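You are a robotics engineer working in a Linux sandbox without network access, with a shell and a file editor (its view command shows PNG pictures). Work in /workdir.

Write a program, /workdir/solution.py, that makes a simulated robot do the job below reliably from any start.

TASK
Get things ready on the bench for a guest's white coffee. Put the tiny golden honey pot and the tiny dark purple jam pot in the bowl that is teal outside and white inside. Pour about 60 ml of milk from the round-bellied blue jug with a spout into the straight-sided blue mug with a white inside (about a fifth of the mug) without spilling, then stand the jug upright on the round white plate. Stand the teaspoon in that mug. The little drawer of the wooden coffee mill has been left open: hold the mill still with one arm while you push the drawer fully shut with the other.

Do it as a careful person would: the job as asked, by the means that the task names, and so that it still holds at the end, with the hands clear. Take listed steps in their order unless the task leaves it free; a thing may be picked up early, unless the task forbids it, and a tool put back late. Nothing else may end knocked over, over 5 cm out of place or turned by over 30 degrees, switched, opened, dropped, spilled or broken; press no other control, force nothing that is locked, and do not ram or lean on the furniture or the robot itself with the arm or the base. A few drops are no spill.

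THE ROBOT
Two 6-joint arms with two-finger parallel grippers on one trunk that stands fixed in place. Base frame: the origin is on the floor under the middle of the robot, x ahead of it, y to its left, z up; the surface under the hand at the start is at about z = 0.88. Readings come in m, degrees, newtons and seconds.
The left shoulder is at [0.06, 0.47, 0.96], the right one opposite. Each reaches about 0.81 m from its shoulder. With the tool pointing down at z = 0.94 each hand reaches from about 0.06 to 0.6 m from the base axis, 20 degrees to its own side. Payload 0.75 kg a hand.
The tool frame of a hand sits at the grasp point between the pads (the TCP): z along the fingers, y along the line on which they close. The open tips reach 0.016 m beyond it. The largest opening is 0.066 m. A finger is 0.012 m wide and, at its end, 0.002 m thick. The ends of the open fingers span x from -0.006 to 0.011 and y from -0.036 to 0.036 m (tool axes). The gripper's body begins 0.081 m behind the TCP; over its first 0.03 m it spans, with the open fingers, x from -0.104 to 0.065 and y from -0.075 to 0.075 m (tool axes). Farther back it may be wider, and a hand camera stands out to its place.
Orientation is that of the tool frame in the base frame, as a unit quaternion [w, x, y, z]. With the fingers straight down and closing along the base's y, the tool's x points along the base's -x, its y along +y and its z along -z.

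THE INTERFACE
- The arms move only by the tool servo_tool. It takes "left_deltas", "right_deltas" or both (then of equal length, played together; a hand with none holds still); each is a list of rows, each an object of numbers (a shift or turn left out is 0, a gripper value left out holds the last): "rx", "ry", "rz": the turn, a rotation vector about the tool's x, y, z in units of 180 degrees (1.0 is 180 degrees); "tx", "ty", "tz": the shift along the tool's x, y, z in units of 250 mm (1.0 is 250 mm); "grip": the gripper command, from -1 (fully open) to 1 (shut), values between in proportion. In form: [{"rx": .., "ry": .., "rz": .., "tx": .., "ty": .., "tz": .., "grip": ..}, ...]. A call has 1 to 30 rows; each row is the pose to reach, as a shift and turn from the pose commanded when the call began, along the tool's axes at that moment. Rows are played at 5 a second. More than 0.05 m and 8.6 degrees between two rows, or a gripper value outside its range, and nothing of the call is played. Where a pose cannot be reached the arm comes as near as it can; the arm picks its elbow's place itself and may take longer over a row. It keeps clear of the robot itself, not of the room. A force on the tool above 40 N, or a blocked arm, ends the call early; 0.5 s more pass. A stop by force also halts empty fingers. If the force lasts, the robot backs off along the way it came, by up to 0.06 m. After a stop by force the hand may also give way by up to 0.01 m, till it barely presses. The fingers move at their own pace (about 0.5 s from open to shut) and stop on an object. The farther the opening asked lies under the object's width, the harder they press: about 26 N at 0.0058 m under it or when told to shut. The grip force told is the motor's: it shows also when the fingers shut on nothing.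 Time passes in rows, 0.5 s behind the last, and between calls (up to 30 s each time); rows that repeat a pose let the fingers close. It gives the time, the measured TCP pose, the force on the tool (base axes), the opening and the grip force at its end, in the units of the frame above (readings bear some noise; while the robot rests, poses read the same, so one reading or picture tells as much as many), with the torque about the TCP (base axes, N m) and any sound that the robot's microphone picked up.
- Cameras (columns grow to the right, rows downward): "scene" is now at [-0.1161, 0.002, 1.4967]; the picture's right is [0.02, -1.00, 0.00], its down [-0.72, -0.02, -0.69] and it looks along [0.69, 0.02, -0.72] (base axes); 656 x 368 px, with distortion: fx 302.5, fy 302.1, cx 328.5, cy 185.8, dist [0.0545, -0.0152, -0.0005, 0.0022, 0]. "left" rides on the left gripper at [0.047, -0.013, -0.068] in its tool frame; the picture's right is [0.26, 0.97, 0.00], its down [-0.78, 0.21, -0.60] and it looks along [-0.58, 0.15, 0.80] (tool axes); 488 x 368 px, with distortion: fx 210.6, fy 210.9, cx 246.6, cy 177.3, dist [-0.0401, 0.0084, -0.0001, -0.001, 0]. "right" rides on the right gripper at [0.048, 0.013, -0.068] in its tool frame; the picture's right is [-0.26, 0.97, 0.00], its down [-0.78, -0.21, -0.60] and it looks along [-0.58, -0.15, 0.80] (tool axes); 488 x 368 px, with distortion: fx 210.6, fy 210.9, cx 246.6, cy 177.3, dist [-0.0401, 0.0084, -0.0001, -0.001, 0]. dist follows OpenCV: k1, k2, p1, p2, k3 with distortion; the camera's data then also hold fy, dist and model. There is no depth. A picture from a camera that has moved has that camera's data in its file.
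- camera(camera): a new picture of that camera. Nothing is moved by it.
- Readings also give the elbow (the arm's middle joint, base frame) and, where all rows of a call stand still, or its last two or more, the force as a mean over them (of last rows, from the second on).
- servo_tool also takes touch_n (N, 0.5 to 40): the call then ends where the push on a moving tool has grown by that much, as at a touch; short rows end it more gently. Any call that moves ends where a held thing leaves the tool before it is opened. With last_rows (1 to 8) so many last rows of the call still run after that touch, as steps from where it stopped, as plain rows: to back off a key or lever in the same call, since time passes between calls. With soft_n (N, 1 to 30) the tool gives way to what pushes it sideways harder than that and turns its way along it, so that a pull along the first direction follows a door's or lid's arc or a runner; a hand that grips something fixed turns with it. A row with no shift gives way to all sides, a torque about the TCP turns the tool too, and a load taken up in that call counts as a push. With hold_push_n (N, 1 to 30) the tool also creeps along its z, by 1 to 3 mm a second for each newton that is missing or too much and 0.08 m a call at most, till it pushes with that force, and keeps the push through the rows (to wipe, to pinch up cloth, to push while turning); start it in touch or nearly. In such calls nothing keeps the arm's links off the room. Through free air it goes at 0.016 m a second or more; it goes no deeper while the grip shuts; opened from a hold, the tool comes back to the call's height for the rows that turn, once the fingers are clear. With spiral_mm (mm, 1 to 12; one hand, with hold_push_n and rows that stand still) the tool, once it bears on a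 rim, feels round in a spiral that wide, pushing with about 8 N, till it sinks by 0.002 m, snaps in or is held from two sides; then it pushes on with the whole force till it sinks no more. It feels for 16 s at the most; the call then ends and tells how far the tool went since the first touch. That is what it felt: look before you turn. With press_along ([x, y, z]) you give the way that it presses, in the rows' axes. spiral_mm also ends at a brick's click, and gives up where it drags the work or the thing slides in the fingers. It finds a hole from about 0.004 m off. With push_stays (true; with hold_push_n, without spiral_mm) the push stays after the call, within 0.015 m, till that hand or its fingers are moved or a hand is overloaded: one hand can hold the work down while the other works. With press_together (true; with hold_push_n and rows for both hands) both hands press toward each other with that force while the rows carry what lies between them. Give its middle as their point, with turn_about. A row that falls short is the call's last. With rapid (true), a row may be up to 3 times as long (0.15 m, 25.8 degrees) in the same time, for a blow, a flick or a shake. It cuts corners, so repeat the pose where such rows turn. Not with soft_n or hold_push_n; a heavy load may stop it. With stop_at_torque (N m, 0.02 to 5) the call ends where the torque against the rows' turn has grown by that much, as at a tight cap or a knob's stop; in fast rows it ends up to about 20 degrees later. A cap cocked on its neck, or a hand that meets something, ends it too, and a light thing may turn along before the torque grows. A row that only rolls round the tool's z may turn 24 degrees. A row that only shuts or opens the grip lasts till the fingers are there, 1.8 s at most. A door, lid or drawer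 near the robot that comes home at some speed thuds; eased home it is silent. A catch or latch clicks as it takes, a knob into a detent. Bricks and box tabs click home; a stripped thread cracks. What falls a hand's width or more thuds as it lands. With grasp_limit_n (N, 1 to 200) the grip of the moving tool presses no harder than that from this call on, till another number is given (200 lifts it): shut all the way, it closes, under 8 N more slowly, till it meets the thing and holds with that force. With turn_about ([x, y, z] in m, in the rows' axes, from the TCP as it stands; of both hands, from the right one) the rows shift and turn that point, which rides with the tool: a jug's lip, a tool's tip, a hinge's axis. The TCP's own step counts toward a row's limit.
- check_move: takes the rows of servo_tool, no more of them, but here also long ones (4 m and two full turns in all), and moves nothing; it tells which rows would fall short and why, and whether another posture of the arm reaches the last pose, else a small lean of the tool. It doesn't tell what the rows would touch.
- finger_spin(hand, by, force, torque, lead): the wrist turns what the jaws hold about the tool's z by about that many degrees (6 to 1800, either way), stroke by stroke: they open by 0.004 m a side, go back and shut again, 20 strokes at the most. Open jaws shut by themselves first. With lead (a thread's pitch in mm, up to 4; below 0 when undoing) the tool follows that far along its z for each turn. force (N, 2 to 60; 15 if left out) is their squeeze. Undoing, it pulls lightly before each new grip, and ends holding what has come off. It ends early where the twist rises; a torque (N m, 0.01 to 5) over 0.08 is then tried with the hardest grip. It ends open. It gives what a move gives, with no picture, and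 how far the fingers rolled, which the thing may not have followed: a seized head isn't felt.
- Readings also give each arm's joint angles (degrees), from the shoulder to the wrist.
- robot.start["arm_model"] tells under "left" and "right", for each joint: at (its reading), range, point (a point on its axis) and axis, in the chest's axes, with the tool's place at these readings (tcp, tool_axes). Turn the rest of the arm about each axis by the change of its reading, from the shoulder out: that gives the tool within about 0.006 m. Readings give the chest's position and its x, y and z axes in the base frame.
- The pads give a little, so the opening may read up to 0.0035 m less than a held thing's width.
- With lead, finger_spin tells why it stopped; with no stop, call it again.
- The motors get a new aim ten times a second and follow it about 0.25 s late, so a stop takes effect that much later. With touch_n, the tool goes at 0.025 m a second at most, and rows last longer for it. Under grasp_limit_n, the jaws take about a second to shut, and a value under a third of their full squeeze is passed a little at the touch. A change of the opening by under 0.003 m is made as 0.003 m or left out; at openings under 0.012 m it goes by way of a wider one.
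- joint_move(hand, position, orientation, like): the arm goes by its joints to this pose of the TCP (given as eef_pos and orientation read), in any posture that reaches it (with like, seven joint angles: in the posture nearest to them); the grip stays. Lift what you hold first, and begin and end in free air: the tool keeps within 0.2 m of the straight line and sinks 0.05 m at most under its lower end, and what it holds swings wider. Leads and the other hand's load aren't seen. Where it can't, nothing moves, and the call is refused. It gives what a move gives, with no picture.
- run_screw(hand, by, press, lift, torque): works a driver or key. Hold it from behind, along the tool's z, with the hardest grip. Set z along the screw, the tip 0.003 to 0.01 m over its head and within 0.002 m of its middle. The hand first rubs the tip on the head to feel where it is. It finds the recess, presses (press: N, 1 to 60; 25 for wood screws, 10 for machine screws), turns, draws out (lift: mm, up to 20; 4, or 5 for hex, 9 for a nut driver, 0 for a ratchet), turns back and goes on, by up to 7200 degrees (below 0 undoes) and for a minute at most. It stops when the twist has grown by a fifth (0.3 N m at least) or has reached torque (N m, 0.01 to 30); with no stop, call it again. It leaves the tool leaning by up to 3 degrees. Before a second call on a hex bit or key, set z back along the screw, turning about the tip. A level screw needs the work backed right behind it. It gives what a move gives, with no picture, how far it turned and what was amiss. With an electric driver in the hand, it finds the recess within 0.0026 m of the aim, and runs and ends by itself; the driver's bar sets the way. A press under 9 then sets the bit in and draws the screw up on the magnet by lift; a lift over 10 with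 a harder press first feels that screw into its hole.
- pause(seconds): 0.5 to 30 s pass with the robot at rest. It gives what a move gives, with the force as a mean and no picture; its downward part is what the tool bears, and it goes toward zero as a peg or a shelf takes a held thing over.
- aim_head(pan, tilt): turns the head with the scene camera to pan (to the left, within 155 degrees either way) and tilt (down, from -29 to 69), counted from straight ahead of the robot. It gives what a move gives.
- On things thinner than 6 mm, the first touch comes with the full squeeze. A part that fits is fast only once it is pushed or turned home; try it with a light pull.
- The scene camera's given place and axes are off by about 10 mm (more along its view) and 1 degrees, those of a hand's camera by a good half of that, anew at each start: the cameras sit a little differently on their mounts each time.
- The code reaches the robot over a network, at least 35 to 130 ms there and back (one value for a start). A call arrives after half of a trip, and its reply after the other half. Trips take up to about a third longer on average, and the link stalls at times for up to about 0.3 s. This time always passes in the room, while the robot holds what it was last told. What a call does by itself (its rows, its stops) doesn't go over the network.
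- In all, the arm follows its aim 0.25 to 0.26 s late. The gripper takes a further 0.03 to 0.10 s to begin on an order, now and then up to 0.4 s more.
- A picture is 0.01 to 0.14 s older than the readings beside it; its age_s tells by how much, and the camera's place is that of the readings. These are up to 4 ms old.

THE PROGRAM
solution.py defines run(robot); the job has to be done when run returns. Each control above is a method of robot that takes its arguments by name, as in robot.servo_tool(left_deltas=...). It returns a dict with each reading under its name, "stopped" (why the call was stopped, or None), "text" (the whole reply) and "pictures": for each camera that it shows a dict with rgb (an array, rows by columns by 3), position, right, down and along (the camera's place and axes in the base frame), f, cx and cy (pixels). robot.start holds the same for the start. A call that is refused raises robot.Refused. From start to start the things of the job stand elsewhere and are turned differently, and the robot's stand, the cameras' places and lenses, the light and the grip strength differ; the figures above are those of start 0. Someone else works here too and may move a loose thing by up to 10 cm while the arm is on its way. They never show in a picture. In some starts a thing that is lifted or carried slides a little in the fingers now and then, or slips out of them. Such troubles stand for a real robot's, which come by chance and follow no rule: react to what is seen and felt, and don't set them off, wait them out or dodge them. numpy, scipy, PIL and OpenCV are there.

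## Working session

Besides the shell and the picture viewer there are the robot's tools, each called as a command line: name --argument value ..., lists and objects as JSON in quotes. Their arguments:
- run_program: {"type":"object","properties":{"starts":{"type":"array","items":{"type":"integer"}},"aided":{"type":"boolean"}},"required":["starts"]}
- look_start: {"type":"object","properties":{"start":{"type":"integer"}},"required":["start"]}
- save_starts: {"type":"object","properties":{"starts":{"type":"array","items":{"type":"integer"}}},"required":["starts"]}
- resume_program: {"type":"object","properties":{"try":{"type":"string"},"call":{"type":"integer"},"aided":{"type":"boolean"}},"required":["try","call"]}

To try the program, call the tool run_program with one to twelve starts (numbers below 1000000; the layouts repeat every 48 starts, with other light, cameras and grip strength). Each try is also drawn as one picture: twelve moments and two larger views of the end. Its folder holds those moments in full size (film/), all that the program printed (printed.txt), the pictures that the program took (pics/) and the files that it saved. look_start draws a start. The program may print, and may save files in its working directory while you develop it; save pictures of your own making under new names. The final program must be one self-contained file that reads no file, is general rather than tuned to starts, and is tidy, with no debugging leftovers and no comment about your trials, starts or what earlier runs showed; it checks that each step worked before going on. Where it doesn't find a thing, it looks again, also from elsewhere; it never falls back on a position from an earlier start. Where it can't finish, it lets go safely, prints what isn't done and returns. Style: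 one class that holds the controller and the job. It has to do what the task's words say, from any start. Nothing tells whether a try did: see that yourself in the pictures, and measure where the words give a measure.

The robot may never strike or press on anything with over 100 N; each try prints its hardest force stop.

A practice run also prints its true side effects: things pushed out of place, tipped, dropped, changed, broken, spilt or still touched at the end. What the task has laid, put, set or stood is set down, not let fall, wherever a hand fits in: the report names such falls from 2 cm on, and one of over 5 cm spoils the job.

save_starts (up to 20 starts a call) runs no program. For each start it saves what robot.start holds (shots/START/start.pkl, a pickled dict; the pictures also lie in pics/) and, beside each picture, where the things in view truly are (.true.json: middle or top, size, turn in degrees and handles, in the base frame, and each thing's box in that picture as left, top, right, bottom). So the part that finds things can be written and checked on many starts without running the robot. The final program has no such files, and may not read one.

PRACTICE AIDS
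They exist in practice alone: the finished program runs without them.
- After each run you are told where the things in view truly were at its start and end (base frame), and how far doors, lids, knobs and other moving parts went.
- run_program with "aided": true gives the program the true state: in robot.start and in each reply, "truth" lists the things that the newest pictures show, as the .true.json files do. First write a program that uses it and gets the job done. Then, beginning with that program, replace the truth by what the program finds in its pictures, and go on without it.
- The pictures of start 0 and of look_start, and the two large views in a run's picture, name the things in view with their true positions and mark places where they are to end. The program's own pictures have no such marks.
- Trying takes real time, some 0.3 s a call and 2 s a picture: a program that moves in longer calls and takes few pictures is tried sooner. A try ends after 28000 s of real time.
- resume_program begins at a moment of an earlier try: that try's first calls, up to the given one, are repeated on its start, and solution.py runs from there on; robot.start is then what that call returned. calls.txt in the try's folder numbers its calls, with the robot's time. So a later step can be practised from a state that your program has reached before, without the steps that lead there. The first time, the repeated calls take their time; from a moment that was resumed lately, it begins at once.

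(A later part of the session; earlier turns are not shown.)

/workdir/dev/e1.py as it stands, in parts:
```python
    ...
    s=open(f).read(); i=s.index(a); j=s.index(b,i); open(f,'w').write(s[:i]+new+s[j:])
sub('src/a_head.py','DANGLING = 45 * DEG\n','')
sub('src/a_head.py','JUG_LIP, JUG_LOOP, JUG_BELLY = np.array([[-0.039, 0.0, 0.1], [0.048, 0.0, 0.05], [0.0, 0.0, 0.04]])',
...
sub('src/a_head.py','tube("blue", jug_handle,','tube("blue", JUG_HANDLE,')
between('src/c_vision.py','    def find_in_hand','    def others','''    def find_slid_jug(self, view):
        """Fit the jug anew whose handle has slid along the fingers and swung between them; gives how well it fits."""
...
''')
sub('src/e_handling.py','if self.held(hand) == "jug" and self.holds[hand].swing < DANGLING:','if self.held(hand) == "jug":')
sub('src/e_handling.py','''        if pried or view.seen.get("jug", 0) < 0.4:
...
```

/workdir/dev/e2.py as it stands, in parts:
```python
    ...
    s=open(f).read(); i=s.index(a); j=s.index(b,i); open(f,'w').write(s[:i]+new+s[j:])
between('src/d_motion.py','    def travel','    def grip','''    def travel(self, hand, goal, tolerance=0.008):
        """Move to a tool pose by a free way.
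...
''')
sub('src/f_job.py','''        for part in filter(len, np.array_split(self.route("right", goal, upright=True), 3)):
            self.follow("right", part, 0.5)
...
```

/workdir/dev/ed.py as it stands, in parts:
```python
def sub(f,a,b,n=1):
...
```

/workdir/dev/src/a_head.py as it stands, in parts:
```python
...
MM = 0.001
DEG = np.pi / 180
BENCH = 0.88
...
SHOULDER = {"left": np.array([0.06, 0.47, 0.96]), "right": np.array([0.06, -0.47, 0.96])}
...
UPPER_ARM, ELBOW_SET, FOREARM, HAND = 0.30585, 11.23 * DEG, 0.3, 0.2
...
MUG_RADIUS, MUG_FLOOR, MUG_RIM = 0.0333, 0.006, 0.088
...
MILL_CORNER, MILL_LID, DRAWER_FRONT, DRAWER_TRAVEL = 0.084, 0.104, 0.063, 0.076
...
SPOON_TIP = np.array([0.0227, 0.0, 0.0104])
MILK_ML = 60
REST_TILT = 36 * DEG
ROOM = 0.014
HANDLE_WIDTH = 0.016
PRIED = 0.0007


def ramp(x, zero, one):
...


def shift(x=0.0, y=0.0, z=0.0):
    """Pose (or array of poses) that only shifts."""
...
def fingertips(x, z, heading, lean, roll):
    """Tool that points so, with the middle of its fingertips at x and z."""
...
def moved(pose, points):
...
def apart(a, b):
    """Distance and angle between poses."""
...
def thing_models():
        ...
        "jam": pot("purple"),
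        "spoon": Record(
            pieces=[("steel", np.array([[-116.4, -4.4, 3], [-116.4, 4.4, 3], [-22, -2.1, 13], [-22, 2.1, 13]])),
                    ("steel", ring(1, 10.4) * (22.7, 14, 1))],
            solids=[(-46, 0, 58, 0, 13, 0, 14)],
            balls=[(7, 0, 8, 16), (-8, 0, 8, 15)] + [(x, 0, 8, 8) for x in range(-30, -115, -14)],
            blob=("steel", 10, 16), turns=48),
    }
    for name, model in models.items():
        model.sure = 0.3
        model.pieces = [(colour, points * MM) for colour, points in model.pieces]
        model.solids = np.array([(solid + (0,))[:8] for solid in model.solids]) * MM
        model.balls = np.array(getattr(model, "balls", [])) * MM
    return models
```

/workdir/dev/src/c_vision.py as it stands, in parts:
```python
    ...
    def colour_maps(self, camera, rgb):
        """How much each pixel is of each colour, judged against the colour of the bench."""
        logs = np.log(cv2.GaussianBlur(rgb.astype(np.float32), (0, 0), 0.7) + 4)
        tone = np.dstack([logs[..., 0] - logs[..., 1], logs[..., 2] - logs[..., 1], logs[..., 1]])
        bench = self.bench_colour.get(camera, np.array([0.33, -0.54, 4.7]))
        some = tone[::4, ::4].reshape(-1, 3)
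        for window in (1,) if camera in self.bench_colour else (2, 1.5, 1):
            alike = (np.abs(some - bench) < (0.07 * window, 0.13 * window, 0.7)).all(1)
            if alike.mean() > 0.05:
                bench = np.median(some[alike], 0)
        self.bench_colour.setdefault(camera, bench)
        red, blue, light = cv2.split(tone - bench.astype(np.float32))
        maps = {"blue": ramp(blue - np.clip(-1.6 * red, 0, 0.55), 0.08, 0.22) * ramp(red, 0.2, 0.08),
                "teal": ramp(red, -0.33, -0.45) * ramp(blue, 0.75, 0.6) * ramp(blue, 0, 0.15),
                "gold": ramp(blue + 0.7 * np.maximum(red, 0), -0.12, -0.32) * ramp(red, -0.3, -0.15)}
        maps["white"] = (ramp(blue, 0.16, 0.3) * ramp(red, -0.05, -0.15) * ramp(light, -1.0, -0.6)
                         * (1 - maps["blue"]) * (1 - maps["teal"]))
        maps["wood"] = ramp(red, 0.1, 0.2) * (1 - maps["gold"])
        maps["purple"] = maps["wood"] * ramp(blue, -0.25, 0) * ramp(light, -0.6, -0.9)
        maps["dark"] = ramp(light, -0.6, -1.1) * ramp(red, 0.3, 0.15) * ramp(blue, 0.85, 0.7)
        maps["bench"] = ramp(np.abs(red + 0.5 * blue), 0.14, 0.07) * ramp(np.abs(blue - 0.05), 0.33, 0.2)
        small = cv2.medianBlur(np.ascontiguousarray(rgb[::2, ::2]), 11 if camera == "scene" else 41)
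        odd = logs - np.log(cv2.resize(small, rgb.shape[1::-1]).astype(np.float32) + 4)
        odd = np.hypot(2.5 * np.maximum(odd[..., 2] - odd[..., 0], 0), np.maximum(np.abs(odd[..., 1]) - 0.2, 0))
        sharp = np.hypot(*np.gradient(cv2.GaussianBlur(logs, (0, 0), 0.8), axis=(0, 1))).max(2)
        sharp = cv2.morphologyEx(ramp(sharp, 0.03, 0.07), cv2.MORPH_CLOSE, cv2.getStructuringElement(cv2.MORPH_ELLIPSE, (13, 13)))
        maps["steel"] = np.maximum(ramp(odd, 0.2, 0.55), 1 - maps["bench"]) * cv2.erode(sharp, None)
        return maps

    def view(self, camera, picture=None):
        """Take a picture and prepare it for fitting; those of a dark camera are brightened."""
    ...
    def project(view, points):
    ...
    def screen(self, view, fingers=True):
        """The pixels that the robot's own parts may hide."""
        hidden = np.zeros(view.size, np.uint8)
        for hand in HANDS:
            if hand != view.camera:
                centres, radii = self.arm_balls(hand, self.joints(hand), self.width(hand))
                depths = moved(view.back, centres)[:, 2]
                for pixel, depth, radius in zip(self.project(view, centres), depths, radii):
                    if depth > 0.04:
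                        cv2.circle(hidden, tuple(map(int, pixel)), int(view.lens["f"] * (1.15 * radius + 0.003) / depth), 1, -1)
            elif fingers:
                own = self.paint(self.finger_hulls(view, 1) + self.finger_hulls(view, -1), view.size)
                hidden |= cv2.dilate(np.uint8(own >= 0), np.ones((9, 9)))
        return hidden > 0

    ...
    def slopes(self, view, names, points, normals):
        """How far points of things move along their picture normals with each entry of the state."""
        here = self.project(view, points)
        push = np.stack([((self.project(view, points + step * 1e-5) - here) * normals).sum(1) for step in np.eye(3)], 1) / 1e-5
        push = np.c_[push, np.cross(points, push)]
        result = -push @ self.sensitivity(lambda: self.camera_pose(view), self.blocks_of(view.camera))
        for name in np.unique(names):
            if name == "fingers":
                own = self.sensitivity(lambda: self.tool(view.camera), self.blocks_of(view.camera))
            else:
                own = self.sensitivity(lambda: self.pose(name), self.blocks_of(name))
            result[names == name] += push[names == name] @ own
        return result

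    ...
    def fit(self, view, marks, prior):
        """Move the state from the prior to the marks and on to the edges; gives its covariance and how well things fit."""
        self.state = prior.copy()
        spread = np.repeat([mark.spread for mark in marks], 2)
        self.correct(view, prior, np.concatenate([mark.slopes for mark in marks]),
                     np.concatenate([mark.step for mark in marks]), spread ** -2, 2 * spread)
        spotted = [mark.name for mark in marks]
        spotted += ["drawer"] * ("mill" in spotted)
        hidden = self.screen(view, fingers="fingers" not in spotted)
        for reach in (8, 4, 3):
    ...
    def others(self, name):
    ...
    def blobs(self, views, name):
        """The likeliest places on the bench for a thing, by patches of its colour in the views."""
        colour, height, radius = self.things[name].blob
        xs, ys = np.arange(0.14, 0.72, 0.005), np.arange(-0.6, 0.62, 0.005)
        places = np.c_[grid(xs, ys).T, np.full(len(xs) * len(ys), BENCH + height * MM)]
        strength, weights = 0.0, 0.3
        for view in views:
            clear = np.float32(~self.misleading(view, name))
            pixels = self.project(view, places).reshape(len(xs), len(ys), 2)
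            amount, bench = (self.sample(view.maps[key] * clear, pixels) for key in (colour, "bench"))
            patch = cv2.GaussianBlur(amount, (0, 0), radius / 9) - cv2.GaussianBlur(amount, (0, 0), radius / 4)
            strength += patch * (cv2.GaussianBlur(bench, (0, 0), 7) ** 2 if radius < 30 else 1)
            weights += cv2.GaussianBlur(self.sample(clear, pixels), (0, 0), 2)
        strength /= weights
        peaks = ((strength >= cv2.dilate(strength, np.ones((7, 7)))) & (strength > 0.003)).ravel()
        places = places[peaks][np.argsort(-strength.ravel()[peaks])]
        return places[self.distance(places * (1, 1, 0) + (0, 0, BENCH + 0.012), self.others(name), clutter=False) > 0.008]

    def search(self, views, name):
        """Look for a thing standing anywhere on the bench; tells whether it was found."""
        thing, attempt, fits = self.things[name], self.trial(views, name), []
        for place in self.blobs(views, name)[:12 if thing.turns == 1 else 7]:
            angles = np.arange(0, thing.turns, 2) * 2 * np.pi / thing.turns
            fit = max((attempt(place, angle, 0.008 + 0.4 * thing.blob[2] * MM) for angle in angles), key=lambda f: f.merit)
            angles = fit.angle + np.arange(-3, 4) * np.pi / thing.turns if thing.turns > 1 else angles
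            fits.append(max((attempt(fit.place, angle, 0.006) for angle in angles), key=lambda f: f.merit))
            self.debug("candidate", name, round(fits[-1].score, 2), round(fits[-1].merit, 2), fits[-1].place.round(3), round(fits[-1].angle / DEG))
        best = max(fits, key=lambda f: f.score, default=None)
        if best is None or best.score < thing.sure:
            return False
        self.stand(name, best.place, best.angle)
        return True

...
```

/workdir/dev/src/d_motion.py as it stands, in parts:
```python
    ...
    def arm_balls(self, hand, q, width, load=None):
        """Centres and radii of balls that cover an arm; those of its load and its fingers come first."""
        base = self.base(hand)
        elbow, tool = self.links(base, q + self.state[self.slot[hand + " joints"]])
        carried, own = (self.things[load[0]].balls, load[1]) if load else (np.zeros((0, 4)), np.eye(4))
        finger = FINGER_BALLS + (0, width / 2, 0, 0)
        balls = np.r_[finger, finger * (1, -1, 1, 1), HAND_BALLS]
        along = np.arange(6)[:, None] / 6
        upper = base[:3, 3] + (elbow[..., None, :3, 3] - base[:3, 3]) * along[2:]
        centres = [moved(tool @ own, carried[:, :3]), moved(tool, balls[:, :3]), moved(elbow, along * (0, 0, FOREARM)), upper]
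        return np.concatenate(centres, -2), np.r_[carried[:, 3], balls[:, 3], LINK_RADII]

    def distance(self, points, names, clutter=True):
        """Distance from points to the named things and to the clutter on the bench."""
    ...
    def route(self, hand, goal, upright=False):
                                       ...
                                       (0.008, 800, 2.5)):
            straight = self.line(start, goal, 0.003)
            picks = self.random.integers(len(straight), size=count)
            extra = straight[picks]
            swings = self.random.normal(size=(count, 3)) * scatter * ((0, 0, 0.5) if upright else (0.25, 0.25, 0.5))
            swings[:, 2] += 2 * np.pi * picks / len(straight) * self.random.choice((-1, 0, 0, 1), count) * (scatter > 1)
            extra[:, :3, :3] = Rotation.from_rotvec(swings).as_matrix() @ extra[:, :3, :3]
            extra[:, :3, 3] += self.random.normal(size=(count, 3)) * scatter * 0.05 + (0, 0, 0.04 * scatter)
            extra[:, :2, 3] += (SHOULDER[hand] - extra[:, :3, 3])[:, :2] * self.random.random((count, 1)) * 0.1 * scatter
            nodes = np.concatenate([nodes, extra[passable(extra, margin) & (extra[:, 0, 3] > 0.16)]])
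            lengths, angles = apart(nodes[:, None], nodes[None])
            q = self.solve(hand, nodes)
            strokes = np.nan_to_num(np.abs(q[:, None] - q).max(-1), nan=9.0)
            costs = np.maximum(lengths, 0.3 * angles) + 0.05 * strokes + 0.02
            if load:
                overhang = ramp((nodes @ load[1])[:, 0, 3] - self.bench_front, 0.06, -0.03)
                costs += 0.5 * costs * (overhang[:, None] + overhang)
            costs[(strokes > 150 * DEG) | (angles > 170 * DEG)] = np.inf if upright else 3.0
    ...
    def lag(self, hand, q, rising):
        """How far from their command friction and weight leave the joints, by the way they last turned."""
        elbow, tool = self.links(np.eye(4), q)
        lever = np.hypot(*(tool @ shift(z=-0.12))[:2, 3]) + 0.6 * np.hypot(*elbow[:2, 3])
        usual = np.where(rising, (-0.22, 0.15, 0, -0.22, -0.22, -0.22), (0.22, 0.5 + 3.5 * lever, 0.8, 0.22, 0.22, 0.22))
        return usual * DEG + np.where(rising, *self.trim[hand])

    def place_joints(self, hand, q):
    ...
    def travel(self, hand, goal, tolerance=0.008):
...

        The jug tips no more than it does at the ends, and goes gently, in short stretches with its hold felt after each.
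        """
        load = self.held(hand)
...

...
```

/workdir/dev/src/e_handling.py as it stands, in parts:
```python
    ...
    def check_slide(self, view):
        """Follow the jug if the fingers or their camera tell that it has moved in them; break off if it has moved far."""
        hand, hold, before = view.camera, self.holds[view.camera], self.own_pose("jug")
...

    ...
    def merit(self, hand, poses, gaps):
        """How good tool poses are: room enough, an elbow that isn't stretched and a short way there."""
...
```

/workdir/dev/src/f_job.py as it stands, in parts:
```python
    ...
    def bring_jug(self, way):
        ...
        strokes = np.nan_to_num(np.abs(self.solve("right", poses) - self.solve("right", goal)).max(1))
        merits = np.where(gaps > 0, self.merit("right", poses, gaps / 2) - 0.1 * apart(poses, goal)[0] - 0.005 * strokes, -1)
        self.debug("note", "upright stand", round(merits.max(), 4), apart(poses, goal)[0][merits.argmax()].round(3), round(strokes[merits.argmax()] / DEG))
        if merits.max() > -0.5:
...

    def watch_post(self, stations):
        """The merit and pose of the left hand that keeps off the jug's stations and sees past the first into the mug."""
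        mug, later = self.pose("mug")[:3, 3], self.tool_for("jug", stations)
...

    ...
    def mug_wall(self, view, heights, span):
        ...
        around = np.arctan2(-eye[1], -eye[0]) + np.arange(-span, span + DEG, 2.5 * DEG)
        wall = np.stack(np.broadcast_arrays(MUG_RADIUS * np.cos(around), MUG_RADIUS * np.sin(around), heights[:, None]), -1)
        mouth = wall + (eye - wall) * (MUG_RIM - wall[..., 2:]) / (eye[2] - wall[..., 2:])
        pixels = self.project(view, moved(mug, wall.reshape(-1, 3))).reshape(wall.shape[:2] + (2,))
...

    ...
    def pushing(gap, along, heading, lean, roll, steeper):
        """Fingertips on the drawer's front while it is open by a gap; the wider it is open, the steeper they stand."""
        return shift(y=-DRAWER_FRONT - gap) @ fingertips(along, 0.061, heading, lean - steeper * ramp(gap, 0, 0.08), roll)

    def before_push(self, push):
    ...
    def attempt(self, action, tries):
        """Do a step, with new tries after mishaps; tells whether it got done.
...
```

```bash
cd /workdir/dev; cp -r src src_old_052; cat > e_tmp.py <<'EOF'
from ed import sub
sub('src/a_head.py','''    for name, model in models.items():
        model.sure = 0.3
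''','''    for model in models.values():
''')
sub('src/a_head.py','''MILK_ML = 60
REST_TILT = 36 * DEG
ROOM = 0.014
HANDLE_WIDTH = 0.016
PRIED = 0.0007
''','''
MILK_ML = 60
REST_TILT = 36 * DEG  # the jug's tilt between two portions, at which no milk runs
ROOM = 0.014  # a clearance beyond which more is of no further merit
HANDLE_WIDTH = 0.016  # fingers nearer than this hold the jug's handle, not its neck
PRIED = 0.0007  # the growth of the opening that tells of a handle turned in the fingers
''')
c='src/c_vision.py'
sub(c,'best.score < thing.sure','best.score < 0.3')
sub(c,'''        sharp = cv2.morphologyEx(ramp(sharp, 0.03, 0.07), cv2.MORPH_CLOSE, cv2.getStructuringElement(cv2.MORPH_ELLIPSE, (13, 13)))
''','''        disc = cv2.getStructuringElement(cv2.MORPH_ELLIPSE, (13, 13))
        sharp = cv2.morphologyEx(ramp(sharp, 0.03, 0.07), cv2.MORPH_CLOSE, disc)
''')
sub(c,'''                        cv2.circle(hidden, tuple(map(int, pixel)), int(view.lens["f"] * (1.15 * radius + 0.003) / depth), 1, -1)
''','''                        size = view.lens["f"] * (1.15 * radius + 0.003) / depth
                        cv2.circle(hidden, tuple(map(int, pixel)), int(size), 1, -1)
''')
sub(c,'''        push = np.stack([((self.project(view, points + step * 1e-5) - here) * normals).sum(1) for step in np.eye(3)], 1) / 1e-5
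''','''        push = np.stack([((self.project(view, points + step * 1e-5) - here) * normals).sum(1) / 1e-5
                         for step in np.eye(3)], 1)
''')
sub(c,'''"""Move the state from the prior to the marks and on to the edges; gives its covariance and how well things fit."""''',
 '''"""Move the state from the prior to the marks, then to the edges; gives its covariance and how things fit."""''')
sub(c,'''        return places[self.distance(places * (1, 1, 0) + (0, 0, BENCH + 0.012), self.others(name), clutter=False) > 0.008]
''','''        feet = places * (1, 1, 0) + (0, 0, BENCH + 0.012)
        return places[self.distance(feet, self.others(name), clutter=False) > 0.008]
''')
sub(c,'''            fit = max((attempt(place, angle, 0.008 + 0.4 * thing.blob[2] * MM) for angle in angles), key=lambda f: f.merit)
''','''            reach = 0.008 + 0.4 * thing.blob[2] * MM
            fit = max((attempt(place, angle, reach) for angle in angles), key=lambda f: f.merit)
''')
d='src/d_motion.py'
sub(d,'''        centres = [moved(tool @ own, carried[:, :3]), moved(tool, balls[:, :3]), moved(elbow, along * (0, 0, FOREARM)), upper]
''','''        fore = moved(elbow, along * (0, 0, FOREARM))
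        centres = [moved(tool @ own, carried[:, :3]), moved(tool, balls[:, :3]), fore, upper]
''')
sub(d,'''            extra[:, :2, 3] += (SHOULDER[hand] - extra[:, :3, 3])[:, :2] * self.random.random((count, 1)) * 0.1 * scatter
''','''            inward = (SHOULDER[hand] - extra[:, :3, 3])[:, :2]
            extra[:, :2, 3] += inward * self.random.random((count, 1)) * 0.1 * scatter
''')
sub(d,'''        usual = np.where(rising, (-0.22, 0.15, 0, -0.22, -0.22, -0.22), (0.22, 0.5 + 3.5 * lever, 0.8, 0.22, 0.22, 0.22))
''','''        usual = np.where(rising, (-0.22, 0.15, 0, -0.22, -0.22, -0.22),
                         (0.22, 0.5 + 3.5 * lever, 0.8, 0.22, 0.22, 0.22))
''')
sub(d,'''        The jug tips no more than it does at the ends, and goes gently, in short stretches with its hold felt after each.
''','''        The jug tips no more than at the ends, and goes gently, in short stretches with its hold felt after each.
''')
e='src/e_handling.py'
sub(e,'''"""Follow the jug if the fingers or their camera tell that it has moved in them; break off if it has moved far."""''',
 '''"""Follow the jug if the fingers or their camera tell that it has moved in them; break off if that is far."""''')
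f='src/f_job.py'
sub(f,'''        merits = np.where(gaps > 0, self.merit("right", poses, gaps / 2) - 0.1 * apart(poses, goal)[0] - 0.005 * strokes, -1)
''','''        costs = 0.1 * apart(poses, goal)[0] + 0.005 * strokes
        merits = np.where(gaps > 0, self.merit("right", poses, gaps / 2) - costs, -1)
''')
sub(f,'''"""The merit and pose of the left hand that keeps off the jug's stations and sees past the first into the mug."""''',
 '''"""Merit and pose of the left hand that keeps off the jug's stations and sees past the first into the mug."""''')
sub(f,'''        wall = np.stack(np.broadcast_arrays(MUG_RADIUS * np.cos(around), MUG_RADIUS * np.sin(around), heights[:, None]), -1)
''','''        xs, ys = MUG_RADIUS * np.cos(around), MUG_RADIUS * np.sin(around)
        wall = np.stack(np.broadcast_arrays(xs, ys, heights[:, None]), -1)
''')
sub(f,'''        return shift(y=-DRAWER_FRONT - gap) @ fingertips(along, 0.061, heading, lean - steeper * ramp(gap, 0, 0.08), roll)
''','''        lean = lean - steeper * ramp(gap, 0, 0.08)
        return shift(y=-DRAWER_FRONT - gap) @ fingertips(along, 0.061, heading, lean, roll)
''')
EOF
PYTHONPATH=. python3 e_tmp.py && python3 build.py final && awk 'length>120 {print FNR": "$0}' ../solution.py; wc -l ../solution.py; grep -n "debug" ../solution.py; python3 build.py debug; export OMP_NUM_THREADS=1; time python3 t_job.py 0 5 13 2>&1 | tail -8
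```

```text
1877 ../solution.py
0 t=234 cpu=4 q3=43 J l 0.0123 [160.   8. U 0.0072 0.033 36 S left 0.0384 [ M 0.0264 le 
5 t=226 cpu=3 q3=33 J l 0.0078 [320. -16. U 0.0039 0.067 34 S left 0.0356 [ M 0.0269 le LIFT jug 0.015 180 [0.005 0.005 0.005 0.001 0.001 0.003] [0.008 0.008 0.008 0.008 0.008 0.008] 
13 t=200 cpu=2 q3=38 J  0.0004 [0. 0. U -0.0039 0.122 31 S right 0.0384  M 0.0218 ri 
real	0m9.733s
user	0m9.597s
sys	0m0.121s
```

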